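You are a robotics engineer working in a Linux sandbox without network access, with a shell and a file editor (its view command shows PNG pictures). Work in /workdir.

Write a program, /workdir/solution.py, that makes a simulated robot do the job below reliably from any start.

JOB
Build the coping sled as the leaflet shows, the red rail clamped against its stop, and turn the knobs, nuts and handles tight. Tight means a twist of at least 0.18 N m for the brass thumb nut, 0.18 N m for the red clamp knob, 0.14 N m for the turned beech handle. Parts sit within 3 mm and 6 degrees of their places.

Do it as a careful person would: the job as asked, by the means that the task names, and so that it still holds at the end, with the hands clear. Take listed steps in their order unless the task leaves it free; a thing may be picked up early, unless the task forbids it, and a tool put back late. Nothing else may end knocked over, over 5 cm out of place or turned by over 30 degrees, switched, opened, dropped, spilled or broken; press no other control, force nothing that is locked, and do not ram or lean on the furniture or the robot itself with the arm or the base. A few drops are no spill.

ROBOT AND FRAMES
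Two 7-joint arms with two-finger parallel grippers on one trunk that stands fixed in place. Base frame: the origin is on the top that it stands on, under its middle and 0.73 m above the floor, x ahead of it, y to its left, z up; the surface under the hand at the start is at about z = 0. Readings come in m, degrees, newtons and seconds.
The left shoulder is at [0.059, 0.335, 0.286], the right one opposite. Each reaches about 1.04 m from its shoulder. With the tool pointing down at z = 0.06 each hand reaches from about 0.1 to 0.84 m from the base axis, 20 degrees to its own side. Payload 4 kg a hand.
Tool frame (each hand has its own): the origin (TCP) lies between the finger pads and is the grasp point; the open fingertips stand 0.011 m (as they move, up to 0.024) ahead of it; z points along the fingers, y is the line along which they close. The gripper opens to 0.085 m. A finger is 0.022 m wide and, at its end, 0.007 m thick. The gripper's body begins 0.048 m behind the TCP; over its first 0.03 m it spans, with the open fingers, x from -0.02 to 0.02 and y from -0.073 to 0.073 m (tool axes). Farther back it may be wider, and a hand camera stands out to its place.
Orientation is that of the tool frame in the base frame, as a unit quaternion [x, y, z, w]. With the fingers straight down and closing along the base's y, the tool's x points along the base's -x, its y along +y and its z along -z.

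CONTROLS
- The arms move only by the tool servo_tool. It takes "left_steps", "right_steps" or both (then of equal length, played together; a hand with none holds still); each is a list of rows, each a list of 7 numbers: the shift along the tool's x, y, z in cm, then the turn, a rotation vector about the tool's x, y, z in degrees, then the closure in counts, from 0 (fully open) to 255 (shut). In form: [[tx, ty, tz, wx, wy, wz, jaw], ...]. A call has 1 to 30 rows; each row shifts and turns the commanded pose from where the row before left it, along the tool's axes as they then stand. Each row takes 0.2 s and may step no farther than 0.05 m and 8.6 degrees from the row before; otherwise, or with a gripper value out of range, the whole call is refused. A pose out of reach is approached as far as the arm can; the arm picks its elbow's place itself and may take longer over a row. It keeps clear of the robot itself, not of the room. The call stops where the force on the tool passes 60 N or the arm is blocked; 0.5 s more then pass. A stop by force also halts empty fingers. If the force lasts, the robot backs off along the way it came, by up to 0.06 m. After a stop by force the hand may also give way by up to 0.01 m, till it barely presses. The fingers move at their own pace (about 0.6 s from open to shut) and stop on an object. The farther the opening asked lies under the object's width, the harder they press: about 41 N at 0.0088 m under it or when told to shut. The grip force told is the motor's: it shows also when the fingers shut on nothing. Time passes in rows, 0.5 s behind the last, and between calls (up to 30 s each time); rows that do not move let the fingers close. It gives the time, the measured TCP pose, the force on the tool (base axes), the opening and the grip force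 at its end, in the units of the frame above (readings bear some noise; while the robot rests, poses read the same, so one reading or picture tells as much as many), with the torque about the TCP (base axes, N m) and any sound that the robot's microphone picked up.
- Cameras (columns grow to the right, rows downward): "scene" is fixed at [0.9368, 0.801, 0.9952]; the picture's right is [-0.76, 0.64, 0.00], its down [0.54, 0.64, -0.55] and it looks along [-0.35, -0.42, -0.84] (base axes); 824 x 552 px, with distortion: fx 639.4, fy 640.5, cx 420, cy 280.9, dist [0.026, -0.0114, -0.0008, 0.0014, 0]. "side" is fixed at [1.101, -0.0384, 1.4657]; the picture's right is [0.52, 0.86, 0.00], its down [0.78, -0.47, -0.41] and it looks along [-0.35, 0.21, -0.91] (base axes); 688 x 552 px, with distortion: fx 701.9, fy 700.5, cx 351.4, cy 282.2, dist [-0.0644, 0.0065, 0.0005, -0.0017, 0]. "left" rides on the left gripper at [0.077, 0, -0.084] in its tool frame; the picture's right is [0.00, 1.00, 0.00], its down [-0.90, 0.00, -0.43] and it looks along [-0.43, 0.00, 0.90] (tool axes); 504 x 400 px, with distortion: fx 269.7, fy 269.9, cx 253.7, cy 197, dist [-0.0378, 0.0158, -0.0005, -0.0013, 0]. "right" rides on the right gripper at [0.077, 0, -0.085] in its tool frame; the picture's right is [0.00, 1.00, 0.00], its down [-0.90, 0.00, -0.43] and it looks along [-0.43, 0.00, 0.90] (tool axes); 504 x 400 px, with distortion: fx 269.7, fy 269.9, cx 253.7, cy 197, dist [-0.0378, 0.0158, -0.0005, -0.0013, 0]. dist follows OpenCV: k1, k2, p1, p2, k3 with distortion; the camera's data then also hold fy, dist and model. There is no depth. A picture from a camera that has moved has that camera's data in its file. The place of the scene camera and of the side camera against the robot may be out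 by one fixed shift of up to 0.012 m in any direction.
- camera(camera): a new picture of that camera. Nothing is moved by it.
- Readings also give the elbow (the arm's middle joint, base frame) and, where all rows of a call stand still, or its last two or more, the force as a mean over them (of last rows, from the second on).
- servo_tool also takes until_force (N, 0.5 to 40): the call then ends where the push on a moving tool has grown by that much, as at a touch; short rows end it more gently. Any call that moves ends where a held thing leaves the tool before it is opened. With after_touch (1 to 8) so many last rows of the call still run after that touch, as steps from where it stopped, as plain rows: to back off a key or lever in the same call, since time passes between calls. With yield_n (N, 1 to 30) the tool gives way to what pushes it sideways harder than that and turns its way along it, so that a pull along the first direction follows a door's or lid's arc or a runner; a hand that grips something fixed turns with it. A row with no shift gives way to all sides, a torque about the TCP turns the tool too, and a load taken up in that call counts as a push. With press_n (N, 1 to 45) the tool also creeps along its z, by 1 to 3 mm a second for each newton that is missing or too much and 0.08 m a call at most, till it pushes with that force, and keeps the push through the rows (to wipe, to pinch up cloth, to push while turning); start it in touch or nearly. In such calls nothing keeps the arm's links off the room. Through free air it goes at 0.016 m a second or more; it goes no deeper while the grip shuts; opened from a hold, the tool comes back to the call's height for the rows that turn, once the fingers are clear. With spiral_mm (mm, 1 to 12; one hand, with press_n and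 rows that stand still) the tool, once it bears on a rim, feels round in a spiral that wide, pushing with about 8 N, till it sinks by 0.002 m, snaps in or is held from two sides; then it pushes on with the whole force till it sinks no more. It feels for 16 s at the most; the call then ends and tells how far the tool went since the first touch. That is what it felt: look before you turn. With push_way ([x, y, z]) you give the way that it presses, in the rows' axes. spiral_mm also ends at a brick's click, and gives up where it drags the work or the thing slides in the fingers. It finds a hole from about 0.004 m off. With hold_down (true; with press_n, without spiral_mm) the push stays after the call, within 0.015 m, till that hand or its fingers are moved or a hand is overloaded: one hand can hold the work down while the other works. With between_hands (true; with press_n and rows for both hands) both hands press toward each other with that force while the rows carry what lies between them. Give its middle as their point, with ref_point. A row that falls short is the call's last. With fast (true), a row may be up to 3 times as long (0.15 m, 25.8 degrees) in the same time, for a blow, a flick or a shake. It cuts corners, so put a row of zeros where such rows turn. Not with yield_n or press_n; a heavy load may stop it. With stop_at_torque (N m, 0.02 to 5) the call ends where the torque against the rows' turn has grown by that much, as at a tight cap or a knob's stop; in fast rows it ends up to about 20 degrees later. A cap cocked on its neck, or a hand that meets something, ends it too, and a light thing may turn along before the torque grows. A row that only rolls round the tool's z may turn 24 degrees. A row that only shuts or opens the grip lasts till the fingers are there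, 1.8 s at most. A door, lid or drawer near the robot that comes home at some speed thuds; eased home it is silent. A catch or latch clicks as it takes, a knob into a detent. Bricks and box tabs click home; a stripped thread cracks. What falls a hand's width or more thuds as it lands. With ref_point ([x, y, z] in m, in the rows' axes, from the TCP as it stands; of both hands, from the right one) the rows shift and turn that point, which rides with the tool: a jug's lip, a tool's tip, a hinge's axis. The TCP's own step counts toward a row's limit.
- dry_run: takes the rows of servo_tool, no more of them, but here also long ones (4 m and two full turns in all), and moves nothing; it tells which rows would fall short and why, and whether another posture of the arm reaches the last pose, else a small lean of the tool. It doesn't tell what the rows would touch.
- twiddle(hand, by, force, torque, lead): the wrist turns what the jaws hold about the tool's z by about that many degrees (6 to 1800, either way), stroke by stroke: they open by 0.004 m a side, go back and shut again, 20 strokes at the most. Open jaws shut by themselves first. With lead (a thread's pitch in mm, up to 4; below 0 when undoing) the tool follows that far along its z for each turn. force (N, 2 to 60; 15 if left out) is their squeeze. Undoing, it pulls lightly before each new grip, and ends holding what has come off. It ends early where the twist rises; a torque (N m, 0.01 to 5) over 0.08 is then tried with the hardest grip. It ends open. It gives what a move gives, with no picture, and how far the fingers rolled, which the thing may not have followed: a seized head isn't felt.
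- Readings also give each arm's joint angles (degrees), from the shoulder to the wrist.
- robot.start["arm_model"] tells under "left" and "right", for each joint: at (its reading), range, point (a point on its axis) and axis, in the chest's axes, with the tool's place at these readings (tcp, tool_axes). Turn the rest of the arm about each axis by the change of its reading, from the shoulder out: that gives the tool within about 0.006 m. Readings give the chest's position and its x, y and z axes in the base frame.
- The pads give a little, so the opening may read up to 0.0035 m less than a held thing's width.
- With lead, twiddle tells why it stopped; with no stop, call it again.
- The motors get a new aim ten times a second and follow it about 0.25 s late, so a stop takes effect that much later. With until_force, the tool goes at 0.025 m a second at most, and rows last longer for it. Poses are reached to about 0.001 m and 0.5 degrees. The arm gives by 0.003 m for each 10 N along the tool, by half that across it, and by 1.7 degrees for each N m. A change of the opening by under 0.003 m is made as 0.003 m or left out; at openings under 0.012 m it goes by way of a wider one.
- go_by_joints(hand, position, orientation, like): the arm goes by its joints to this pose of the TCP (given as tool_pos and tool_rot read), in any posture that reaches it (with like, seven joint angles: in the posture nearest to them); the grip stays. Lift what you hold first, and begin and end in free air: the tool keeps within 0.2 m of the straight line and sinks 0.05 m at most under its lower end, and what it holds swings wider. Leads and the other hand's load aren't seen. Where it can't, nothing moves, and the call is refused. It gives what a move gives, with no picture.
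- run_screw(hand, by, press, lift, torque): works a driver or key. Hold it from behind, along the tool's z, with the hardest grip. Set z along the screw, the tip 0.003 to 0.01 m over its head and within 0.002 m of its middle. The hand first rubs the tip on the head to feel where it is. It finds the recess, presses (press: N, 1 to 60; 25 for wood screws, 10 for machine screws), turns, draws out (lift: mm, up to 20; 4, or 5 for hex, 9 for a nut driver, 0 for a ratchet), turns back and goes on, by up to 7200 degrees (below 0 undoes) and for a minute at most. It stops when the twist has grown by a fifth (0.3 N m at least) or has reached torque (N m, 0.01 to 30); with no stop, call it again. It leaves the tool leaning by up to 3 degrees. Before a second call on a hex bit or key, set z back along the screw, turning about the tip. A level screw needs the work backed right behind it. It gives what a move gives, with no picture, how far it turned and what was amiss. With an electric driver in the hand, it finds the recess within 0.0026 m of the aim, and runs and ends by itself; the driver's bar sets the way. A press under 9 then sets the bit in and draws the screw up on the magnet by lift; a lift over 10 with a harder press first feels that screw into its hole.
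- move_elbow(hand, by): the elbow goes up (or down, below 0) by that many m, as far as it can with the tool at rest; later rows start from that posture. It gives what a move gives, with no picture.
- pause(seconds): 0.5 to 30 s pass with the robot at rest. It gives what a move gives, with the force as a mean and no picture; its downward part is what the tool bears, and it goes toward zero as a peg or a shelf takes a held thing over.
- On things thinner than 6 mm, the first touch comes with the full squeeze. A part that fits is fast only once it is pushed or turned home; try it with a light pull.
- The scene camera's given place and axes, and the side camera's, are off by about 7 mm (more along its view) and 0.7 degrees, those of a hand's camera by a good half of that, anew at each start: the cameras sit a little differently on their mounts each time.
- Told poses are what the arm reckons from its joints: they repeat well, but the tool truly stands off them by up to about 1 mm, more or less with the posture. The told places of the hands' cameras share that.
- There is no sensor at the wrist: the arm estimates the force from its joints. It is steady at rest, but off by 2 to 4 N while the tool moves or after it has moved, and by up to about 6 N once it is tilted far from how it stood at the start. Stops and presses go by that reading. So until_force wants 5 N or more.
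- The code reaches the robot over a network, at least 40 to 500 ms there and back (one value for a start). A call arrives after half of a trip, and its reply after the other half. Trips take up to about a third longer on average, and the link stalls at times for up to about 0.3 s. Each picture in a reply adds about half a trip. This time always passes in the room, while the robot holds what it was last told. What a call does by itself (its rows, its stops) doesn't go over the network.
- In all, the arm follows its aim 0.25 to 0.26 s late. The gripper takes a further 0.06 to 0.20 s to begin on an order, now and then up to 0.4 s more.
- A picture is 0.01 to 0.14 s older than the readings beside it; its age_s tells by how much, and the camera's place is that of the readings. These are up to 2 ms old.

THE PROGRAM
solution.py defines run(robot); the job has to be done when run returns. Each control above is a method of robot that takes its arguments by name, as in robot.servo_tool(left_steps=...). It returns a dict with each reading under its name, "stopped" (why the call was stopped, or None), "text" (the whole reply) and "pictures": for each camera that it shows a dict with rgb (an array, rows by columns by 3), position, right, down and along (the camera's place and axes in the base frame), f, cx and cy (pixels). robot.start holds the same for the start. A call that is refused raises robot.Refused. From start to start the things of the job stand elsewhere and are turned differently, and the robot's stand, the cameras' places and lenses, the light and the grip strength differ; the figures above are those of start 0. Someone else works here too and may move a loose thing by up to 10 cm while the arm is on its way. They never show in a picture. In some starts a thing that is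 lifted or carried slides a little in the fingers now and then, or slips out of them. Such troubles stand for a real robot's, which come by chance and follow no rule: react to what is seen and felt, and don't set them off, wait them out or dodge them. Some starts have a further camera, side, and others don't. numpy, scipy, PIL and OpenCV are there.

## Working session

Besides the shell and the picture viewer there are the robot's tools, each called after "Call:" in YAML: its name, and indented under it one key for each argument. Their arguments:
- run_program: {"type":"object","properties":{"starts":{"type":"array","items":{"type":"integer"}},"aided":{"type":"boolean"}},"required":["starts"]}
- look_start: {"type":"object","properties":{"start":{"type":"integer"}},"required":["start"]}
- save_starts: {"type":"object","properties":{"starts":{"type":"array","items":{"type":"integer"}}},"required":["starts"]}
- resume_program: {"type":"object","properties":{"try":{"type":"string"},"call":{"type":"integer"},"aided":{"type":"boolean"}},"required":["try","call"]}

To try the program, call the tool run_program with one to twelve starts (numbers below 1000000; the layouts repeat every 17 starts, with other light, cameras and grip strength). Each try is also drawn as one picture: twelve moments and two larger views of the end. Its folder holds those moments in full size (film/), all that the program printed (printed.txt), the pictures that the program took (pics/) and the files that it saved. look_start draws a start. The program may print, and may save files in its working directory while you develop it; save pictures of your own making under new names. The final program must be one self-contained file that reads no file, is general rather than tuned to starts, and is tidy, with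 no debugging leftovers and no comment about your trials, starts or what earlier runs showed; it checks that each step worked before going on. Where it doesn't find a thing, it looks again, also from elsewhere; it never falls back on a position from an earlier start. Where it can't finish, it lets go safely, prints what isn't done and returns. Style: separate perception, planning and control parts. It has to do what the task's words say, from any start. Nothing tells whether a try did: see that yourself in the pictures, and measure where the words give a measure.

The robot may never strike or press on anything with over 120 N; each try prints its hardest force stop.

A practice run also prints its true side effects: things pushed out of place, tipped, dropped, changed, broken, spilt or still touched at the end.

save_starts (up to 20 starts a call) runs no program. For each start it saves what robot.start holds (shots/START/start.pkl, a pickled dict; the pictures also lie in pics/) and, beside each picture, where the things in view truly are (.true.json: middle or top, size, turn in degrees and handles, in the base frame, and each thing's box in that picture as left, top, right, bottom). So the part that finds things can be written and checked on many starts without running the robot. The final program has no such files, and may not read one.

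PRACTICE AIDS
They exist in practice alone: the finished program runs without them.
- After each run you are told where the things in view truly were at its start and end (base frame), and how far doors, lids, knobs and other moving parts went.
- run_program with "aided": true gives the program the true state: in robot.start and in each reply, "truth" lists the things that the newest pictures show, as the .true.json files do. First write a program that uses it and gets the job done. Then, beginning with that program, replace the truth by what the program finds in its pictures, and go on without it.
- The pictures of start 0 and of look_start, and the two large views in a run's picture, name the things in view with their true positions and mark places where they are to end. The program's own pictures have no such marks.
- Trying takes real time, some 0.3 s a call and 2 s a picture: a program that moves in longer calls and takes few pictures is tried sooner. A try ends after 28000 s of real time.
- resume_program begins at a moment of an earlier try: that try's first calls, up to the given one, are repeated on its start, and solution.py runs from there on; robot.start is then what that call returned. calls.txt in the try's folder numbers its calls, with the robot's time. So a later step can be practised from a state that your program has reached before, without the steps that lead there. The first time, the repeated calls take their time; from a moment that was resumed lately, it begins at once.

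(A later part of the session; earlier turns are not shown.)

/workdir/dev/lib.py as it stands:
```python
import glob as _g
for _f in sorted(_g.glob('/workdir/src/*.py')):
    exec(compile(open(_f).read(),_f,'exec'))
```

```bash
cd /workdir; cat src/30_routes.py src/32_grips.py src/34_plans.py
```

```text
# ======================================================================================================================
# Planning
# ======================================================================================================================

SHOULDERS = {"left": np.array([0.06, 0.33, 0.286]), "right": np.array([0.06, -0.33, 0.286])}
UPPER_ARM, FOREARM, WRIST = 0.4208, 0.3143, 0.3095
ROLL_LIMIT = 155  # degrees that the last joint may be planned to turn either way
ROW_SHIFT, ROW_TURN = 0.045, 8.3  # the longest step of a row
CARRY_HEIGHT = 0.095  # over every part that stands on a mat


class Posture:
    """How an arm stands, elbow up, for a tool pose or an array of them."""

    def __init__(self, hand, tool):
        self.shoulder, self.tool, self.wrist = SHOULDERS[hand], tool, tool.t - WRIST * tool.axis
        self.reach = np.linalg.norm(self.wrist - self.shoulder, axis=-1)
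        along = unit(self.wrist - self.shoulder)
        side = unit(np.cross(UP, along))
        cosine = ((UPPER_ARM ** 2 + self.reach ** 2 - FOREARM ** 2) / (2 * UPPER_ARM * self.reach)).clip(-1, 1)[..., None]
        self.elbow = self.shoulder + UPPER_ARM * (cosine * along + np.sqrt(1 - cosine ** 2) * np.cross(along, side))
        forearm = unit(self.wrist - self.elbow)
        hinge = unit(np.cross(forearm, tool.axis))
        self.twist = signed_angle(side, hinge, forearm)
        self.bend = angle_between(forearm, tool.axis)
        self.roll = signed_angle(hinge, tool.R[..., 1] * -1, tool.axis)

    def strain(self, roll=None):
        """0 for an easy posture, 1 at the limit of reach or of a joint."""
        roll = self.roll if roll is None else roll
        return np.max([(self.reach - 0.67) / 0.053, (0.34 - self.reach) / 0.08, (25 - self.bend) / 13,
                       (self.bend - 97) / 15, (np.abs(self.twist) - 70) / 50,
                       (np.abs(roll) - ROLL_LIMIT + 40) / 40], axis=0).clip(0)

    def lift(self, relief):
        """How far the arm's links have to rise to clear the things."""
        joints = (self.tool.t - 0.25 * self.tool.axis, self.wrist, self.elbow, self.shoulder)
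        points = np.concatenate([np.linspace(a, b, 8, axis=-2) for a, b in zip(joints, joints[1:])], axis=-2)
        return (relief.ball_height(points, 7) - points[..., 2]).max(-1)


def sweep(start, end, full_turns=0, shift=ROW_SHIFT):
    """Poses a row apart along a straight line, the tool's axis swinging the shortest way while it rolls."""
    tipped = swing(start.axis, end.axis)
    tip = Rotation.from_matrix(tipped).as_rotvec()
    roll = np.radians(heading((tipped @ start.R).T @ end.R[:, 0]) + 360 * full_turns)
    rows = max(np.linalg.norm(end.t - start.t) / shift, np.degrees(np.hypot(np.linalg.norm(tip), roll)) / ROW_TURN)
    shares = np.linspace(0, 1, int(rows) + 2)[1:, None]
    return Pose(Rotation.from_rotvec(shares * tip).as_matrix() @ start.R @
                Rotation.from_rotvec(shares * roll * UP).as_matrix(), start.t + shares * (end.t - start.t))


def path_strain(hand, path, roll):
    posture = Posture(hand, path)
    return posture.strain(np.unwrap(np.r_[roll, posture.roll], period=360)[1:]).max()


def route(hand, start, end, roll):
    """The easiest way between two tool poses for an arm whose last joint stands at roll: straight, or by way of an
    upright pose."""
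    middle = (start.t + end.t) / 2
    upright = pointing_down(middle, heading(middle - SHOULDERS[hand]))
    paths = [sweep(start, end, turns) for turns in (0, -1, 1)]
    paths += [stacked([sweep(start, upright, first), sweep(upright, end, second)])
              for first, second in itertools.product((0, -1, 1), repeat=2)]
    return min(paths, key=lambda path: max(path_strain(hand, path, roll), 0.8) + 0.005 * len(path.t))


def clear_heights(hand, path, relief, load):
    """How high the TCP has to be at each pose for the hand, the arm and the load to pass over everything."""
    points = np.vstack([group[::3] for group, _ in hand_points(0.06)] + ([load.pose(load.shape.skin)] if load else []))
    points = points @ path.R.swapaxes(-1, -2) + path.t[:, None]
    lift = np.max([relief.lift(points, 25, 0.012), CARRY_HEIGHT - points[..., 2].min(-1),
                   Posture(hand, path).lift(relief)], axis=0)
    return path.t[:, 2] + lift


def raised(pose, height):
    """The pose, lifted to this height if it is lower."""
    return pose.shifted(np.maximum(height - pose.t[..., 2], 0)[..., None] * UP)


def flight(hand, start, end, roll, relief, load):
    """Poses from over the start to over the end, as low as is clear of everything."""
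    start, end = raised(start, 0.11), raised(end, 0.11)
    path = stacked([start, route(hand, start, end, roll)])
    return raised(path, ndimage.maximum_filter1d(clear_heights(hand, path, relief, load), 3))


MOST_TILT, MOST_SLOPE = 63, 24  # degrees: of the fingers from upright, of the line between them from level
MOST_CROSSING = 0.65  # how far a hand may go from its shoulder toward the other arm's side
TAKE_ROOM = ((0.008, 4, 0.0), (0.005, 2, 0.3), (0.003, 1, 0.9))  # gap beside each pad, margin round it (mm), cost
LEAVE_ROOM = ((0.004, 4, 0.0), (0.003, 2, 0.3), (0.002, 1, 0.9))


@dataclass
class Goal:
    """Where a part may be set down: any of these poses, each at its cost."""
    poses: Pose
    drop: float = 0.0
    costs: np.ndarray = 0.0
    place: Place = None  # none for a rest on the way
    base: Pose = None  # where the sled's base stood when the poses were worked out

    @property
    def screwed(self):
        return bool(self.place and self.place.pitch)


@dataclass
class Move:
    """One taking and setting down of a part."""
    cost: float
    hand: str
    part: Thing
    start: Pose  # the part's pose
    grip: Pose  # the tool's pose in the part's frame
    width: float
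    take_gap: float
    goal: Goal
    end: Pose
    leave_gap: float
    drop: float


def alike(kind, pose):
    """The poses in which a part fills the same space as in this one."""
    if kind.lobes == 24 and 5 < pose.tilt < 175:
        pose = pose.turned(UP, signed_angle(pose.R[:, 0], np.cross(UP, pose.axis), pose.axis))
    ends = [pose, pose.turned(EAST, 180)] if kind.either_way_up else [pose]
    return stacked([end.turned(UP, 360 * k / kind.lobes) for end in ends for k in range(kind.lobes)])


def width_across(kind, across):
    return round(np.ptp(kind.shape.corners[:, across]), 4)


@functools.lru_cache(None)
def grips(name, across, lean):
    """Ways to pinch a part across one of its axes with the fingers leaning so far: its width there, and the tool's
    poses in the part's frame with their costs."""
    frame, width = swing(NORTH, np.eye(3)[across]), width_across(KINDS[name], across)
    corners = KINDS[name].shape.corners @ frame
    sides = [corners[side * corners[:, 1] > width / 2 - 0.0004] for side in (-1, 1)]
    left, _, low = np.max([side.min(0) for side in sides], axis=0)
    right, _, high = np.min([side.max(0) for side in sides], axis=0)
    face = np.array(list(itertools.product(np.linspace(left, right, int((right - left) / 0.003) + 1), [0],
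                                           np.linspace(low, high, 12))))
    step, count = (0.006, min(int(right / 0.006), 9)) if right > 0.015 else (0.0025, 5)
    tips = np.array(list(itertools.product(step * np.arange(-count, count + 1), [0],
                                           np.arange(max(low - 0.009, high - 0.03), high + 0.008, 0.00125))))
    R = turn(NORTH, lean) @ turn(EAST, 180)
    sideways, _, ahead = np.moveaxis((face - tips[:, None]) @ R, -1, 0)
    covered = (np.min([PAD[0] / 2 - np.abs(sideways), -ahead, ahead + PAD[2]], axis=0) / 0.002).clip(0, 1) + 1e-9
    hold = covered.mean(1) * (high - low) * max((right - left) / PAD[0], 1)
    ideal = min(high - low, 0.014)
    aside, depth, middle = ((covered * value).sum(1) / covered.sum(1) for value in (sideways, -ahead, face[:, 0]))
    costs = 1.5 * (1 - hold / ideal).clip(0) + 20 * np.abs(aside) + 8 * depth + 150 * middle ** 2
    firm = hold > max(0.35 * ideal, 0.002)
    places = (tips[firm] - fingertip(width) * R[:, 2]) @ frame.T
    return width, Pose(np.tile(frame @ R, (len(places), 1, 1)), places), costs[firm]


def needed_lift(relief, tools, width, margin):
    """For tool poses that differ by small shifts: how far each has to rise for the hand to clear the things."""
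    lift = np.full(len(tools.t), -1.0)
    low, high = tools.t.min(0), tools.t.max(0)
    spread = 30 * int(np.ceil(((high - low)[:2].max() / 2 / MM + 10) / 30))
    for points, more in hand_points(round(width, 4)):
        points, gap = points @ tools.R[0].T, (1 + more) * MM
        points = points[relief.height(points + (low + high) / 2, spread) + gap > points[:, 2] + low[2]]
        if len(points):
            lift = np.maximum(lift, relief.lift(tools.t[:, None] + points, margin + more, gap))
    return lift


def arm_costs(hand, tools, relief, tilt_weight, roll_room=0):
    """What it costs an arm to stand at each tool pose and to hover over it; infinite where it can't."""
    low, high = Posture(hand, tools), Posture(hand, raised(tools, 0.15))
    strain = np.max([low.strain(), high.strain(), low.strain(np.abs(low.roll) + roll_room)], axis=0)
    tilt, slope = 180 - tools.tilt, np.abs(90 - angle_between(tools.R[..., 1], UP))
    costs = strain ** 2 + tilt_weight * (tilt / 45) ** 2 + (slope / 25) ** 2 + np.abs(low.roll) / 1500
    own_side = np.all([(spot[..., 1] - SHOULDERS[hand][1]) * np.sign(-SHOULDERS[hand][1]) < MOST_CROSSING
                       for spot in (tools.t, low.wrist)], axis=0)
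    possible = own_side & (strain < 1) & (tilt < MOST_TILT) & (slope < MOST_SLOPE) & (low.lift(relief) < 0)
    return np.where(possible, costs, np.inf)


def best_ends(poses, pose_costs, tools, costs, width, reliefs, rooms, drop):
    """For each grip (a tool pose in the part's frame, with its cost so far): the cheapest of the part's poses in
    which the hand has room, as its cost, its index, the gap to open by and the height to let go at."""
    best = np.full((4, len(costs)), np.inf)
    shut_relief, open_relief = reliefs
    for index in np.argsort(pose_costs):
        for gap, margin, room_cost in rooms:
            cost = costs + pose_costs[index] + room_cost
            tried = np.flatnonzero((cost < best[0]) & (cost < best[0].min() + 1.2))
            if len(tried) and width + 2 * gap <= FULL_OPENING + 0.001:
                placed = poses[index] @ tools[tried]
                lift = np.maximum(needed_lift(shut_relief, placed, width, margin),
                                  needed_lift(open_relief, placed, width + 2 * gap, margin)).clip(0)
                cost = np.where(lift <= drop, cost[tried] + 60 * lift, np.inf)
                better = cost < best[0, tried]
                best[:, tried[better]] = np.array(np.broadcast_arrays(cost, index, gap, lift))[:, better]
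    return best


def best_move(thing, goal, around, with_it, limit=np.inf):
    """The cheapest way under the limit to take a part and set it at a goal, given the relief without and with it."""
    kind, starts, options = thing.kind, alike(thing.kind, thing.pose), []
    axes = [across for across in range(kind.lobes == 24, 3) if width_across(kind, across) < FULL_OPENING - 0.006]
    for across, lean in itertools.product(axes, [0] if goal.screwed else range(-180, 180, 15)):
        width, tools, costs = grips(thing.name, across, lean)
        costs = costs + 1.5 * (across == 2)
        if goal.screwed:
            on_axis = (np.hypot(*tools.t[:, :2].T) < 1e-6) & (across == 1)
            tools, costs = tools[on_axis], costs[on_axis]
        for hand in SHOULDERS if len(costs) else ():
            typical = tools[costs.argmin()]
            taking = arm_costs(hand, starts @ typical, with_it, 0.6)
            setting = arm_costs(hand, goal.poses @ typical, around, 1.0, 100 * goal.screwed) + goal.costs
            options.append((costs.min() + taking.min() + setting.min(), hand, width, tools, costs, taking, setting))
    found = None
    for least, hand, width, tools, costs, taking, setting in sorted(options, key=lambda option: option[0]):
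        if least >= limit:
            break
        take = best_ends(starts, taking, tools, costs, width, (around, with_it), TAKE_ROOM, 0)
        leave = best_ends(goal.poses, setting, tools, take[0], width, (around, around), LEAVE_ROOM, goal.drop)
        for k in np.argsort(leave[0])[:20]:
            if leave[0, k] < limit:
                start, end = starts[int(take[1, k])], goal.poses[int(leave[1, k])]
                if np.isfinite(arm_costs(hand, stacked([start, end]) @ tools[k], around, 0)).all():
                    limit = leave[0, k]
                    found = Move(limit, hand, thing, start, tools[k], width, take[2, k], goal, end, *leave[2:, k])
    return found


def place_goal(place, base):
    kind = KINDS[place.name]
    count = 24 if kind.form == "round" else 2
    poses = stacked([(base.pose @ place.pose).turned(UP, 360 * k / count) for k in range(count)])
    return Goal(poses, place.drop * MM, place=place, base=base.pose)


def free_spots(thing, scene, relief, away):
    """A few flat, roomy spots within both the mats' span and the left arm's reach, and their costs."""
    mats = np.vstack([mat.corners for mat in scene.mats])
    xs = np.arange(mats[:, 0].min() + 0.03, mats[:, 0].max() - 0.05, 0.008)
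    ys = np.arange(mats[:, 1].min(), mats[:, 1].max() + 0.06, 0.008)
    spots = np.array(list(itertools.product(xs, ys, [0.0])))
    spots[:, 2] = relief.height(spots)
    distance = np.linalg.norm(spots - thing.pose.t, axis=1)
    costs = sum(8 * (relief.height(spots, margin) - spots[:, 2]).clip(0, 0.03) for margin in (30, 45, 60, 90))
    costs = costs + 1.5 * distance + 3 * (0.5 - spots[:, 0]).clip(0) + 8 * (spots[:, 0] - 0.62).clip(0)
    costs += 30 * (np.linalg.norm((spots - SHOULDERS["left"])[:, :2], axis=1) - 0.64).clip(0)
    usable = (spots[:, 2] < (MAT_TOP + 0.5) * MM) & (distance > away)
    return spots[usable], costs[usable]


def rest_goal(thing, tilt, scene, relief, away=0.0):
    """Poses in which a part can be set down at a tilt on free ground, to be taken anew."""
    kind = thing.kind
    spins = (0, 90, 180, 270) if 0 < tilt < 180 else (0,)
    turns = [turn(UP, yaw) @ turn(NORTH, tilt) @ turn(UP, spin) for yaw in range(0, 360, 30) for spin in spins]
    spots, spot_costs = free_spots(thing, scene, relief, away)
    footprint = np.vstack([kind.shape.skin, kind.shape.skin + 0.008 * unit(kind.shape.skin)])
    poses, costs, chosen = [], [], []
    for k in np.argsort(spot_costs):
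        if len(chosen) < 4 and all(np.linalg.norm(spots[k] - other) > 0.04 for other in chosen):
            level = [R for R in turns if np.ptp(relief.height(spots[k] + footprint @ R.T)) < 0.0005]
            chosen += [spots[k]] * (len(level) > len(turns) / 4)
            poses += [Pose(R, spots[k] - UP * (kind.shape.corners @ R[2]).min()) for R in level]
            costs += [spot_costs[k]] * len(level)
    poses = stacked(poses)
    if tilt == 0:
        return Goal(poses, 0.001, np.array(costs))
    from_top = Pose([turn(UP, heading(axis)) @ turn(NORTH, 225) for axis in poses.axis], poses.t)
    return Goal(poses, 0.011, costs + 2 * arm_costs("left", from_top, relief, 0))


def plan_for(thing, place, scene, limit):
    """The next move that brings a part toward its place: straight there, or to a rest from which that is easier."""
    around, with_it, kind = scene.relief(thing), scene.relief(), thing.kind
    found = None
    if not place.pitch or thing.pose.tilt < 8:
        found = best_move(thing, place_goal(place, scene.base), around, with_it, limit)
    rests = [(0, 1.5)] if thing.name != "peg" else []
    rests += [(tilt, 6.0) for tilt in {kind.lying, 90} if kind.form == "round"]
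    for tilt, still_to_do in rests:
        still_to_do += thing.rests * (abs(thing.pose.tilt - tilt) < 35)
        limit = found.cost if found else limit
        if still_to_do + 0.5 < limit:
            goal = rest_goal(thing, tilt, scene, around)
            found = best_move(thing, replace(goal, costs=goal.costs + still_to_do), around, with_it, limit) or found
    return found


def plan_hold(part, place, scene):
    """The move that takes hold of a part on its thread, to screw it on from there."""
    goal = Goal(alike(part.kind, part.pose), place=place, base=scene.base.pose)
    move = best_move(part, goal, scene.relief(part), scene.relief())
    return move and replace(move, start=move.end)


def plan_clearing(parts, scene):
    """The move that takes the nearest thing that can be taken away from around some parts."""
    def gap(thing):
        return min(part.distance(thing.pose(thing.shape.skin)).min() for part in parts)

    for thing in sorted((thing for thing in scene.loose if thing not in parts), key=gap):
        if gap(thing) < 0.05 and thing.rests < 3:
            around = scene.relief(thing)
            for tilt in (0, thing.kind.lying) if thing.name != "peg" else (thing.kind.lying,):
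                move = best_move(thing, rest_goal(thing, tilt, scene, around, 0.1), around, scene.relief())
                if move:
                    return move
    return None


def plan(place, scene):
    """The best next move toward filling a place, if there is any."""
    parts, found = [part for part in scene.loose if part.name == place.name], None
    for part in parts:
        found = plan_for(part, place, scene, found.cost if found else np.inf) or found
    return found or parts and plan_clearing(parts, scene)


def looks_at(spot, hand):
    """Upright tool poses from which a hand's camera sees a spot from different sides."""
    spot = np.r_[np.clip(spot[0], 0.46, 0.66), spot[1], 0]
    poses = [pointing_down(spot + turn(UP, yaw) @ (aside, 0, 0.17), yaw)
             for yaw, aside in ((90, 0.04), (0, 0.01), (-90, 0.04), (180, -0.03))]
    return [pose for pose in poses if Posture(hand, pose).strain() < 0.95 and pose.t[0] > BENCH_AREA[0][0] + 0.1]
```

```bash
cd /workdir; cat dev/debug.py; cat dev/rp.py; cat dev/draw.py; cat dev/lg.sh; ls runs
```

```text
# appended to the dev build only
import pickle, os, json, sys, time
CFG=json.load(open('/workdir/dev/cfg.json'))
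_ALL=list(LEAFLET)
if CFG.get('only'): LEAFLET[:]=[_ALL[k] for k in CFG['only']]
_T0=time.time(); _LOG=open('log.txt','w'); _N=[0]; _JOB=[None]
def dbg(*a,level=1):
    msg=' '.join(str(x) for x in a)
    _LOG.write(msg+'\n'); _LOG.flush()
    if level<=CFG.get('print',0): print(msg,flush=True)
def _clock(job): return max(a.reply['clock'] for a in job.arms.values())
def _overlay(view,things,others,scale=2):
    im=cv2.resize(np.clip(view.smooth,0,255).astype(np.uint8),None,fx=scale,fy=scale,interpolation=cv2.INTER_CUBIC)
    for t in things:
        e=find_edges(t,view,[o for o in others if o is not t] if not getattr(t,'_held',0) else [],2)
        uv=(view.project(e.points)+0.5)*scale-0.5
        good=e.clearness*np.exp(-e.offsets**2/2)
        for (u,v),g in zip(uv,good): cv2.circle(im,(int(round(u*8)),int(round(v*8))),8,(0,255,0) if g>0.4 else (255,0,255),-1,cv2.LINE_AA,3)
    return im
def dbg_views(tag,views,things,others=None):
    for v in views:
        _N[0]+=1
        cv2.imwrite(f'v{_N[0]:03d}_{tag}.jpg',_overlay(v,things,things if others is None else others)[...,::-1],[1,85])
def _d(a,b,R=np.eye(3)):
    s=a.step_from(b); return f'{(s[3:]*1000).round(1)} {np.degrees(s[:3]).round(1)}'
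def dbg_watch(scene,arm,view,part,before):
    msg=f'   w{_N[0]+1:03d} base {scene.base.score:.2f}/{scene.base.exposed:.0f} {_d(scene.base.pose,before[0])} slack {((view.tool.t-arm.told.t)*1000).round(1)}'
    things=[scene.base]
    if part: msg+=f' | {part.name} {part.score:.2f} {_d(part.pose,before[1])}'; things.append(part)
    if arm.load:
        msg+=f' | held {arm.load.score:.2f} {_d(arm.load.pose,before[2])}'; l=view.load; l._held=1; things.append(l)
    dbg(msg,level=2); dbg_views('watch',[view],things,scene.things)
def dbg_move(job,m):
    tk=m.start@m.grip; en=m.end@m.grip
    dbg(f'  t={_clock(job):.0f} move {m.part.name} {m.part.pose.t.round(3)} tilt {m.part.pose.tilt:.0f} sc {m.part.score:.2f} {m.hand} c{m.cost:.1f} tilts {180-tk.tilt:.0f}/{180-en.tilt:.0f} w{m.width*1000:.0f} gaps {m.take_gap*1000:.0f}/{m.leave_gap*1000:.0f} drop {m.drop*1000:.0f} -> {"place" if m.goal.place else "rest %.0f %s"%(m.end.tilt,m.end.t.round(3))}')
_P=lambda p:None if p is None else (p.R,p.t)
_U=lambda p:None if p is None else Pose(*p)
def dbg_step(job,place):
    k=_ALL.index(place)
    if k>=CFG.get('stop',99): return False
    st=dict(k=k,things=[(t.name,_P(t.pose),t.score,_P(t.on_base),t.rests,[_ALL.index(t.place)] if t.place else []) for t in job.scene.things],
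        arms={h:(_P(a.mount.told),_P(a.mount.error),a.mount.cast,_P(a.correction),a.opening,a.parked) for h,a in job.arms.items()},clock=_clock(job))
    pickle.dump(st,open(f'state{k:02d}.pkl','wb'))
    dbg(f'STEP {k} {place.name} clock {_clock(job)} real {time.time()-_T0:.0f} cpu {time.process_time():.0f}')
    return True
def dbg_resume(job):
    _JOB[0]=job
    r=job.arms['left'].robot.start
    if r['clock']<1: return False
    import glob
    best=None
    for f in glob.glob(f"/workdir/runs/{CFG.get('resume','*')}/state*.pkl"):
        st=pickle.load(open(f,'rb'))
        if st['clock']<r['clock']+0.3 and (best is None or st['clock']>best['clock']): best=st
    dbg('resume at',r['clock'],'from state',best['k'],best['clock'],level=0)
    for n,p,sc,ob,rests,pl in best['things']:
        t=Thing(n,KINDS[n].shape,_U(p),sc,_U(ob),_ALL[pl[0]] if pl else None,rests); job.scene.things.append(t)
    for h,(told,err,cast,cor,op,parked) in best['arms'].items():
        a=job.arms[h]; a.mount=Mount(_U(told),_U(err),cast); a.correction=_U(cor); a.opening=op; a.parked=parked
    return True
_STD=('clock','left_','right_','chest','left joints allow','right joints allow')
class _Spy:
    def __init__(s,r): s._r=r; s.start=r.start; s.Refused=r.Refused
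    def __getattr__(s,n):
        f=getattr(s._r,n)
        def g(**k):
            r=f(**k)
            if n!='camera':
                x=[l for l in r['text'].splitlines() if l.strip() and not l.startswith(_STD)]
                x=[l for l in x if not l.startswith('Done')]
                if x: dbg('   >>',' | '.join(x)[:260],level=2)
            return r
        return g
_run=run
def run(robot):
    robot=_Spy(robot)
    if CFG.get('exp'):
        job=Job(robot); dbg_resume(job); g=dict(globals()); g.update(job=job,robot=robot); exec(open(CFG['exp']).read(),g)
    else: _run(robot)

def dbg_after_screw(job,move):
    if not CFG.get('undo'): return
    arm=job.arms[move.hand]; w=move.width; lobed=move.part.name=='knob'
    def tz(n=4):
        v=[arm.twist]
        for k in range(n-1): arm.play([STILL]); v.append(arm.twist)
        return np.mean(v)
    def steps(tag,deg,n):
        out=[];z=[]
        for k in range(n):
            arm.play(rolling(deg)); out.append(tz()); z.append(arm.pose.t[2])
        dbg('  ',tag,np.round(out,2),'F',arm.reading('contact_force'),'w',arm.width,'dz',round((z[-1]-z[0])*1000,1),'j7',arm.roll,level=0)
    op=arm.opening; load=arm.load; arm.load=None
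    dbg(move.part.name,level=0)
    arm.opening=w+0.012; arm.play([STILL]*2)
    if arm.roll>0: arm.play(rolling(-60))
    z0=job.seat(replace(move)).t[2] if False else None
    v=[]
    for k in range(8): arm.play([STILL]); v.append(arm.twist)
    dbg('   rest',np.round(v,2),level=0)
    steps('free fwd',4,6); steps('free back',-4,6)
    arm.opening=op; arm.play([STILL]*3); arm.play([along(LEAN)])
    if move.part.name=='nut': steps('slip fwd',4,14)
    arm.play([along(0.004)])
    steps('undo',-2,14); steps('loose back',-4,4); steps('redo',4,14)
    arm.play([along(-0.004-LEAN)])
    arm.opening=w+0.012; arm.play([STILL]*2)
    r=arm.robot.twiddle(hand=arm.hand,by=90,torque=0.25,lead=move.goal.place.pitch); arm.reply=r
    dbg('   twiddle',[l for l in r['text'].splitlines() if not l.startswith(_STD)],level=0)
    arm.opening=op; arm.play([STILL]*3); arm.load=load


def dbg_final(scene,views,built):
    dbg_views('final',views,scene.things)
    for p in built:
        s=scene.seen_again(p,views)
        dbg('   final',p.name,'kept',np.round(p.place.misses(p.on_base),1),'seen',s and (round(s.score,2),np.round(p.place.misses(scene.on_base(s)),1)))

_survey=Job.survey; _learn=Scene.learn
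def _s(job,attempt):
    if not job.scene.things and dbg_resume(job): return None
    return _survey(job,attempt)
Job.survey=_s
Scene.learn=lambda scene,views: True if views is None else _learn(scene,views)

_START=os.path.basename(os.getcwd()).split('start')[-1]
_SRNG=np.random.default_rng(int(_START) if _START.isdigit() else 0); _SLIPPED=collections.Counter(); _PICN=[0]
_look=Arm.look; _play=Arm.play; _take=Job.take; _review=Scene.review; _follow=Scene.follow
def _l(arm):
    v=_look(arm); v.n=_PICN[0]; v.hand=arm.hand; _PICN[0]+=1; return v
def _t(job,move):
    r=_take(job,move); k=_ALL.index(job.scene.open_places[0])
    job.arms[move.hand].slip_now=r and _SLIPPED[k]<1 and _SRNG.random()<CFG.get('slip',{}).get(_START,0)
    job.arms[move.hand].slip_key=k
    return r
def _p(arm,steps,openings=None,**o):
    if arm.load and getattr(arm,'slip_now',False) and not o and not openings and arm.pose.t[2]>0.1 and np.abs(np.sum(steps,0)[:2]).max()>0.03 and len(steps)>4:
        k=int(_SRNG.integers(0,len(steps)-2)); w=arm.width+0.01; name=arm.load.name; arm.load=None; arm.slip_now=False; _SLIPPED[arm.slip_key]+=1
        _play(arm,steps[:k+3],[arm.opening]*k+[w]*len(steps[k:k+3])); arm.opening=w
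        dbg('   INJECTED slip at',arm.pose.t.round(3))
        raise Mishap(f"the {name} slipped out",arm.pose.t)
    return _play(arm,steps,openings,**o)
_SN=[0]
def _snap(scene,views,**more):
    _SN[0]+=1
    pickle.dump(dict(things=[(t.name,_P(t.pose),t.score,_P(t.on_base),t.rests,[_ALL.index(t.place)] if t.place else []) for t in scene.things],
        views=[(v.n,v.hand,v.width,v.held and (v.held.name,_P(v.held.pose))) for v in views],mounts={v.hand:(_P(v.mount.told),_P(v.mount.error),v.mount.cast) for v in views},**more),open(f'snap{_N[0]+1:03d}.pkl','wb'))
def _r(scene,views,area,load=None):
    _snap(scene,views,area=area,load=load and load.name); scene._in=1
    try: return _review(scene,views,area,load)
    finally: scene._in=0
def _fo(scene,views,reach,part=None,prior=resting):
    if not getattr(scene,'_in',0): _snap(scene,views,reach=reach,part=scene.things.index(part) if part in scene.things else None,prior=prior.__name__)
    return _follow(scene,views,reach,part,prior)
Arm.look=_l; Arm.play=_p; Job.take=_t; Scene.review=_r; Scene.follow=_fo
# offline access to a run's states and pictures
from draw import *
import os,re
def calls(run): return [(int(l.split()[0]),float(l.split()[1]),l.split()[3]) for l in open(f'/workdir/runs/{run}/calls.txt') if l[0].isdigit() or l.strip()[:1].isdigit()]
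def pics(run):
    fs=[(int(os.path.basename(f).split('_')[0]),f) for f in glob.glob(f'/workdir/runs/{run}/pics/*.png')]
    return [f for n,f in sorted(fs) if n>0]
def picture(f):
    p=json.load(open(f[:-4]+'.json')); p['rgb']=cv2.imread(f)[...,::-1].copy(); return p
U=lambda p:None if p is None else Pose(*p)
def state(run,k):
    st=pickle.load(open(f'/workdir/runs/{run}/state{k:02d}.pkl','rb')); sc=Scene()
    for n,p,s,ob,rests,pl in st['things']: sc.things.append(Thing(n,KINDS[n].shape,U(p),s,U(ob),LEAFLET[pl[0]] if pl else None,rests))
    return sc,{h:Mount(U(a[0]),U(a[1]),a[2]) for h,a in st['arms'].items()},st['clock']
def hand_of(f): return f[:-4].split('_')[-1]
def snap(run,n):
    st=pickle.load(open(f'/workdir/runs/{run}/snap{n:03d}.pkl','rb')); sc=Scene(); P=pics(run)
    for nm,p,s,ob,rests,pl in st['things']: sc.things.append(Thing(nm,KINDS[nm].shape,U(p),s,U(ob),LEAFLET[pl[0]] if pl else None,rests))
    mounts={h:Mount(U(a[0]),U(a[1]),a[2]) for h,a in st['mounts'].items()}
    views=[View(picture(P[k]),mounts[h],w,held and Thing(held[0],KINDS[held[0]].shape,U(held[1]))) for k,h,w,held in st['views']]
    return sc,views,st
from lib import *
import pickle, json, glob
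NAME={'sled base':'base','amber visor':'visor','red trial rail':'rail','pine backer block':'backer','clamp bar':'bar','walnut fence block':'fence','yellow locking peg':'peg','black collar':'collar','visor pillar':'pillar','nylon washer':'washer','brass thumb nut':'nut'}
def overlay(view,things,scale=2,others=None,gain=1.0,label=False):
    im=cv2.resize(np.clip(view.smooth*gain,0,255).astype(np.uint8),None,fx=scale,fy=scale,interpolation=cv2.INTER_CUBIC)
    for t in things:
        e=find_edges(t,view,[o for o in (things if others is None else others) if o is not t],2)
        uv=(view.project(e.points)+0.5)*scale-0.5
        good=e.clearness*np.exp(-e.offsets**2/2)
        for (u,v),g in zip(uv,good): cv2.circle(im,(int(round(u*8)),int(round(v*8))),8 if scale>1 else 5,(0,255,0) if g>0.4 else (255,0,255),-1,cv2.LINE_AA,3)
        if label and len(uv): cv2.putText(im,f'{t.name[:4]}{t.score:.2f}',(int(uv[:,0].min()),int(uv[:,1].min())-3),0,0.4,(255,255,0),1)
    return im
def patch(view,things,centre,half=40,scale=3,gain=1.0,others=None):
    im=overlay(view,things,scale,others=others,gain=gain); u,v=(view.project(centre)*scale).astype(int); h=half*scale
    im=cv2.copyMakeBorder(im,h,h,h,h,0); u=int(np.clip(u,0,504*scale)); v=int(np.clip(v,0,400*scale))
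    return im[v:v+2*h,u:u+2*h]
def tile(ims,cols):
    ims=list(ims); h=max(i.shape[0] for i in ims); w=max(i.shape[1] for i in ims)
    ims=[cv2.copyMakeBorder(i,0,h-i.shape[0],0,w-i.shape[1],0) for i in ims]
    while len(ims)%cols: ims.append(np.zeros_like(ims[0]))
    return np.vstack([np.hstack(ims[k:k+cols]) for k in range(0,len(ims),cols)])
def save(f,rgb): cv2.imwrite(f,np.ascontiguousarray(rgb[...,::-1]))
def truth(s):
    seen={}
    for f in glob.glob(f'/workdir/shots/{s%17}/pics/*.true.json'):
        for t in json.load(open(f))['things']: seen[(t['name'],tuple(t['centre']))]=t
    return list(seen.values())
def tool_of(h,r): return Pose(Rotation.from_quat(r[h+'_tool_rot']).as_matrix(),r[h+'_tool_pos'])
def load_views(s):
    S=pickle.load(open(f'/workdir/data/survey{s}.pkl','rb')); mounts={}; views=[]
    for h,p,r in S:
        if h not in mounts: mounts[h]=Mount(tool_of(h,r).inverse()@camera_pose(p))
        views.append(View(p,mounts[h],r[h+'_width']))
    return views[2:],mounts
def store_scene(s,sc,views,mounts):
    pickle.dump(dict(m={h:(m.error.R,m.error.t,m.cast) for h,m in mounts.items()},v=[(v.slack.R,v.slack.t) for v in views],t=[(t.name,t.pose.R,t.pose.t,t.score) for t in sc.things]),open(f'/workdir/data/scene{s}.pkl','wb'))
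def load_scene(s,with_views=False):
    st=pickle.load(open(f'/workdir/data/scene{s}.pkl','rb')); sc=Scene(); sc.things=[Thing(n,KINDS[n].shape,Pose(R,t),q) for n,R,t,q in st['t']]
    if not with_views: return sc
    views,mounts=load_views(s)
    for h,m in mounts.items(): m.error=Pose(*st['m'][h][:2]); m.cast=st['m'][h][2]
    for v,p in zip(views,st['v']): v.slack=Pose(*p)
    return sc,views,mounts
def against_truth(s,things):
    msg=''
    for t in truth(s):
        n=NAME[t['name']]; c=np.array(t['centre'])*[1,1,n!='base']
        d=min([(np.linalg.norm(k.pose.t-c),k.pose.tilt) for k in things if k.name==n]+[(9,0)])
        f=(lambda a:min(a,180-a)) if KINDS[n].either_way_up else (lambda a:a)
        if d[0]>0.0028 or abs(f(d[1])-f(t['tilt']))>4: msg+=f" [{n} off {d[0]*1000:.0f} tilt {d[1]:.0f}/{t['tilt']}]"
    return msg
#!/bin/bash
# lg.sh run from to [grep -v pattern]
awk "/STEP $2 /,/STEP $3 /" /workdir/runs/$1/log.txt | sed 's/left joints allow[^]]*\]//; s/right joints allow[^]]*\]//' | grep -v '^   >> *$' | grep -v "^   stop:\|changed by as much\|torque grew${4:+\\|$4}" | cut -c1-${W:-175}
002_start0
003_start0
004_start0
004_start1
004_start2
004_start3
004_start4
004_start5
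005_start10
005_start11
005_start12
005_start13
005_start14
005_start15
005_start16
005_start6
005_start7
005_start8
005_start9
006_start6
007_start0
008_start0
009_start0
010_start0
011_start0
011_start2
012_start0
013_start0
013_start2
013_start3
013_start4
014_start0
014_start2
014_start3
014_start4
015_start2
015_start4
016_start1
016_start2
016_start3
016_start4
017_start5
017_start6
017_start7
017_start8
```

```bash
cd /workdir; grep -n "STEP\|step" runs/017_start8/log.txt | head -30; W=220 dev/lg.sh 017_start8 5 6 | cut -c1-220 | head -90
```

```text
20:STEP 0 fence clock 50.0 real 148 cpu 34
33:STEP 1 fence clock 113.4 real 217 cpu 36
46:STEP 2 backer clock 152.0 real 278 cpu 37
60:STEP 3 rail clock 184.4 real 329 cpu 39
73:STEP 4 peg clock 220.1 real 386 cpu 41
86:STEP 5 peg clock 253.0 real 435 cpu 42
150:STEP 6 collar clock 397.9 real 708 cpu 54
163:STEP 7 collar clock 433.3 real 760 cpu 58
176:STEP 8 bar clock 469.4 real 819 cpu 59
189:STEP 9 knob clock 502.3 real 869 cpu 61
220:STEP 10 knob clock 639.7 real 1188 cpu 63
253:STEP 11 pillar clock 775.8 real 1468 cpu 64
266:STEP 12 pillar clock 807.8 real 1513 cpu 66
279:STEP 13 visor clock 839.3 real 1561 cpu 66
293:STEP 14 washer clock 874.4 real 1610 cpu 70
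307:STEP 15 washer clock 910.2 real 1653 cpu 71
320:STEP 16 nut clock 940.6 real 1697 cpu 72
349:STEP 17 nut clock 1075.8 real 2036 cpu 74
387:STEP 18 handle clock 1242.6 real 2426 cpu 76
436:STEP 19 handle clock 1396.9 real 2724 cpu 82
STEP 5 peg clock 253.0 real 435 cpu 42
  t=253 move peg [ 0.661 -0.022  0.021] tilt 2 sc 0.67 right c0.4 tilts 2/0 w15 gaps 8/4 drop 2 -> place
   fly right rows 8 z 0.117 miss 2.1 0.5 j [45.  4. 74. -9.]
   w021 base 0.70/42 [ 0.1 -0.  -0. ] [ 0. -0.  0.] slack [0.9 0.1 0. ] | peg 0.59 [ 0.3  0.2 -0. ] [-0.1 -0.5 -0. ]
   gripped w 16.0/15.4 F 26.6 off [ 0.1 -0.6  0.2]
   fly right rows 9 z 0.149 miss 0.8 0.4 j [42. 10. 80. -1.]
   w022 base 0.66/181 [-0.3  0.1  0. ] [-0.  -0.   0.1] slack [ 0.7  0.1 -0.3] | held 0.35 [ 0.2 -0.1 -0. ] [ 0.   0.7 -0. ]
   w023 base 0.58/153 [ 0.3 -0.1  0. ] [-0.  -0.   0.1] slack [ 0.6 -0.1 -0.5] | held 0.48 [ 2.  -0.2 -0.1] [ 0.1  7.1 -0. ]
   aim miss [-0.07  0.17] [-0.16 -0.04  0.16]
   in: above 29.2 (depth 1.7 travel 30.2) side [0.  0.7] F [-1.9 -1.8  3.2]
   w024 base 0.54/141 [-0.4  0.   0. ] [-0.  0.  0.] slack [ 0.2 -0.4 -0.7] | held 0.37 [-0.2 -0.1 -0. ] [ 0.  -0.3 -0. ]
   aim miss [-0.21  0.75] [ 0.22  0.22 -0.18]
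   in: above 29.1 (depth 1.7 travel 30.2) side [0.5 0.3] F [-3.3 -2.5  5.9]
   w025 base 0.51/140 [ 0.1 -0.   0. ] [-0. -0. -0.] slack [ 0.4 -0.1 -0.6] | held 0.45 [ 0.2 -0.  -0. ] [ 0.   0.6 -0. ]
   aim miss [-0.14  0.15] [ 0.03 -0.31  0.09]
   in: above 28.8 (depth 1.7 travel 30.2) side [0.8 1.5] F [-1.5  0.2  4.2]
   w026 base 0.51/143 [-0.1  0.1  0. ] [-0. -0.  0.] slack [ 0.1 -0.1 -0.4] | held 0.47 [ 0.2 -0.  -0. ] [ 0.   0.7 -0. ]
   aim miss [ 0.79 -0.69] [ 0.16 -0.21  0.11]
   in: above 29.2 (depth 1.7 travel 30.2) side [-0.4 -0.8] F [-2.2 -2.   4.9]
   w027 base 0.52/144 [-0.2 -0.  -0. ] [ 0.  0. -0.] slack [ 0.2 -0.1 -0.5] | held 0.45 [ 0.1 -0.  -0. ] [-0.   0.4  0. ]
   aim miss [-0.11 -0.07] [ 0.17  0.24 -0.17]
   in: above 28.8 (depth 1.7 travel 30.2) side [ 0.6 -0.2] F [-3.  -1.9  4.3]
   w028 base 0.53/144 [ 0.3  0.1 -0. ] [0. 0. 0.] slack [ 0.3  0.1 -0.5] | held 0.52 [-0.2 -0.  -0. ] [ 0.  -0.4 -0. ]
   aim miss [0.09 0.03] [0.12 0.28 0.17]
   in: above 28.8 (depth 1.7 travel 30.2) side [-0.4  0.7] F [-3.5 -3.3  5.2]
   w029 base 0.51/142 [-0.2  0.2  0. ] [-0. -0. -0.] slack [ 0.3  0.2 -0.6] | held 0.42 [-0.1  0.  -0. ] [ 0.  -0.2 -0. ]
   aim miss [ 0.02 -0.06] [-0.1  -0.35  0.27]
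   in: above 18.3 (depth 1.7 travel 30.2) side [1.6 2. ] F [ 0.6 -1.4 -0.3]
   w030 base 0.45/139 [-0.6 -0.3 -0. ] [0.  0.  0.1] slack [ 0.3  0.1 -0.4] | held 0.31 [-0.   0.1  0. ] [-0.  -0.2  0. ]
   aim miss [0.06 0.22] [0.41 0.12 0.15]
   in: above 17.3 (depth 1.7 travel 30.2) side [-0.4 -2.3] F [ 0.5 -0.2  3.5]
   fly right rows 2 z 0.115 miss 0.7 0.0 j [22.  9. 97.  3.]
   w031 base 0.54/188 [-1.4 -0.5 -0. ] [ 0.  -0.   0.2] slack [ 0.3 -0.1 -0.6] | peg 0.29 [ -0.3   0.1 -17.3] [-0.   0.1  0.3]
   left peg seen False 0.29 caught True misses [ 1.7 -0.   0.2]
   fly right rows 17 z 0.240 miss 3.4 0.2 j [90. -5. 67.  5.]
   fly left rows 10 z 0.239 miss 1.7 0.3 j [107. -13.  53. -87.]
   fly left rows 12 z 0.170 miss 0.5 0.5 j [103.  -2.  53. -13.]
   fly left rows 12 z 0.170 miss 0.8 0.4 j [102.  10.  54.  60.]
   looked round [0.424 0.222 0.026] missing {}
  t=353 move backer [0.444 0.221 0.023] tilt 0 sc 0.81 left c1.2 tilts 0/0 w76 gaps 5/4 drop 0 -> place
   fly left rows 3 z 0.171 miss 0.7 0.3 j [112.  11.  42.  58.]
   w035 base 0.51/159 [ 0.7  0.2 -0. ] [0. 0. 0.] slack [ 1.2  0.1 -0.4] | backer 0.81 [0.6 0.5 0. ] [ 0.2 -0.1 -0.1]
   gripped w 76.0/76.0 F 26.0 off [0.1 0.2 0.2]
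   fly left rows 2 z 0.123 miss 0.9 0.1 j [111.  11.  43.  64.]
   w036 base 0.48/131 [ 0.2 -0.  -0. ] [-0.  0.  0.] slack [ 1.2  0.1 -0.5] | held 0.58 [-0.1 -0.  -0.4] [ 0.   1.2 -0.1]
   w037 base 0.42/83 [-0.4  0.4 -0. ] [ 0.  0. -0.] slack [ 1.2 -0.  -0.5] | held 0.40 [-0.   0.   0.1] [ 0.  -1.4 -0. ]
   aim miss [-0.29  0.27] [ 0.43  0.06 -0.21]
   in: above -0.5 (depth -1.0 travel 0) side [ 0.2 -0.6] F [-1.   1.6  2. ]
   fly left rows 2 z 0.114 miss 0.4 0.0 j [111.  12.  42.  63.]
   w038 base 0.50/162 [ 0.1 -0.4  0. ] [ 0.  -0.   0.1] slack [ 1.  -0.1 -0.6] | backer 0.89 [-0.2 -0.8  0.9] [-0.5  0.1  0.2]
   left backer seen True 0.89 caught False misses [0.9 0.3 0.3]
  t=384 move peg [0.424 0.22  0.033] tilt 2 sc 0.67 left c0.2 tilts 2/0 w15 gaps 8/4 drop 2 -> place
   fly left rows 10 z 0.116 miss 0.7 0.2 j [116.   1.  38.  -2.]
   w039 base 0.56/137 [-0.6  0.4 -0. ] [-0.  0. -0.] slack [ 0.5  0.5 -0.5] | peg 0.33 [ 2.6  1.  -0. ] [-0.9  1.4  0. ]
   MISHAP the peg or the base isn't where it was
   fly left rows 14 z 0.170 miss 0.6 0.3 j [107. -15.  53. -84.]
   fly left rows 12 z 0.170 miss 0.6 0.6 j [103.  -4.  53. -11.]
   fly left rows 12 z 0.170 miss 0.5 0.2 j [102.   8.  53.  62.]
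   looked round [0.424 0.22  0.033] missing {}
STEP 6 collar clock 397.9 real 708 cpu 54
```

```bash
cd /workdir; export OMP_NUM_THREADS=1 OPENBLAS_NUM_THREADS=1; cat dev/lib.py; cat dev/mont.py; cd runs/017_start8; python3 - <<'E'
import cv2,numpy as np
ims=[]
for n in (21,22,23,24,29,30):
    im=cv2.imread(f'v{n:03d}_watch.jpg'); ims.append(im[300:780,290:730])
cv2.imwrite('/workdir/dev/o.png',np.vstack([np.hstack(ims[:3]),np.hstack(ims[3:])]))
E
```

```text
import glob as _g
for _f in sorted(_g.glob('/workdir/src/*.py')):
    exec(compile(open(_f).read(),_f,'exec'))
import sys, cv2, numpy as np
def mont(files,out,cols=2,scale=1.5,gain=1.0,crop=None):
    ims=[]
    for f in files:
        im=cv2.imread(f) if isinstance(f,str) else f
        if crop: im=im[crop[1]:crop[3],crop[0]:crop[2]]
        im=cv2.resize(im,None,fx=scale,fy=scale,interpolation=cv2.INTER_CUBIC if scale>1 else cv2.INTER_AREA)
        if gain!=1: im=np.clip(im*gain,0,255).astype(np.uint8)
        if isinstance(f,str): cv2.putText(im,f.split('/')[-1][:-4],(4,14),0,0.5,(0,255,255),1)
        ims.append(im)
    h=max(i.shape[0] for i in ims); w=max(i.shape[1] for i in ims)
    ims=[cv2.copyMakeBorder(i,0,h-i.shape[0],0,w-i.shape[1],0) for i in ims]
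    while len(ims)%cols: ims.append(np.zeros_like(ims[0]))
    cv2.imwrite(out,np.vstack([np.hstack(ims[k:k+cols]) for k in range(0,len(ims),cols)]))
if __name__=='__main__':
    mont(sys.argv[4:],sys.argv[1],int(sys.argv[2]),float(sys.argv[3]))
```

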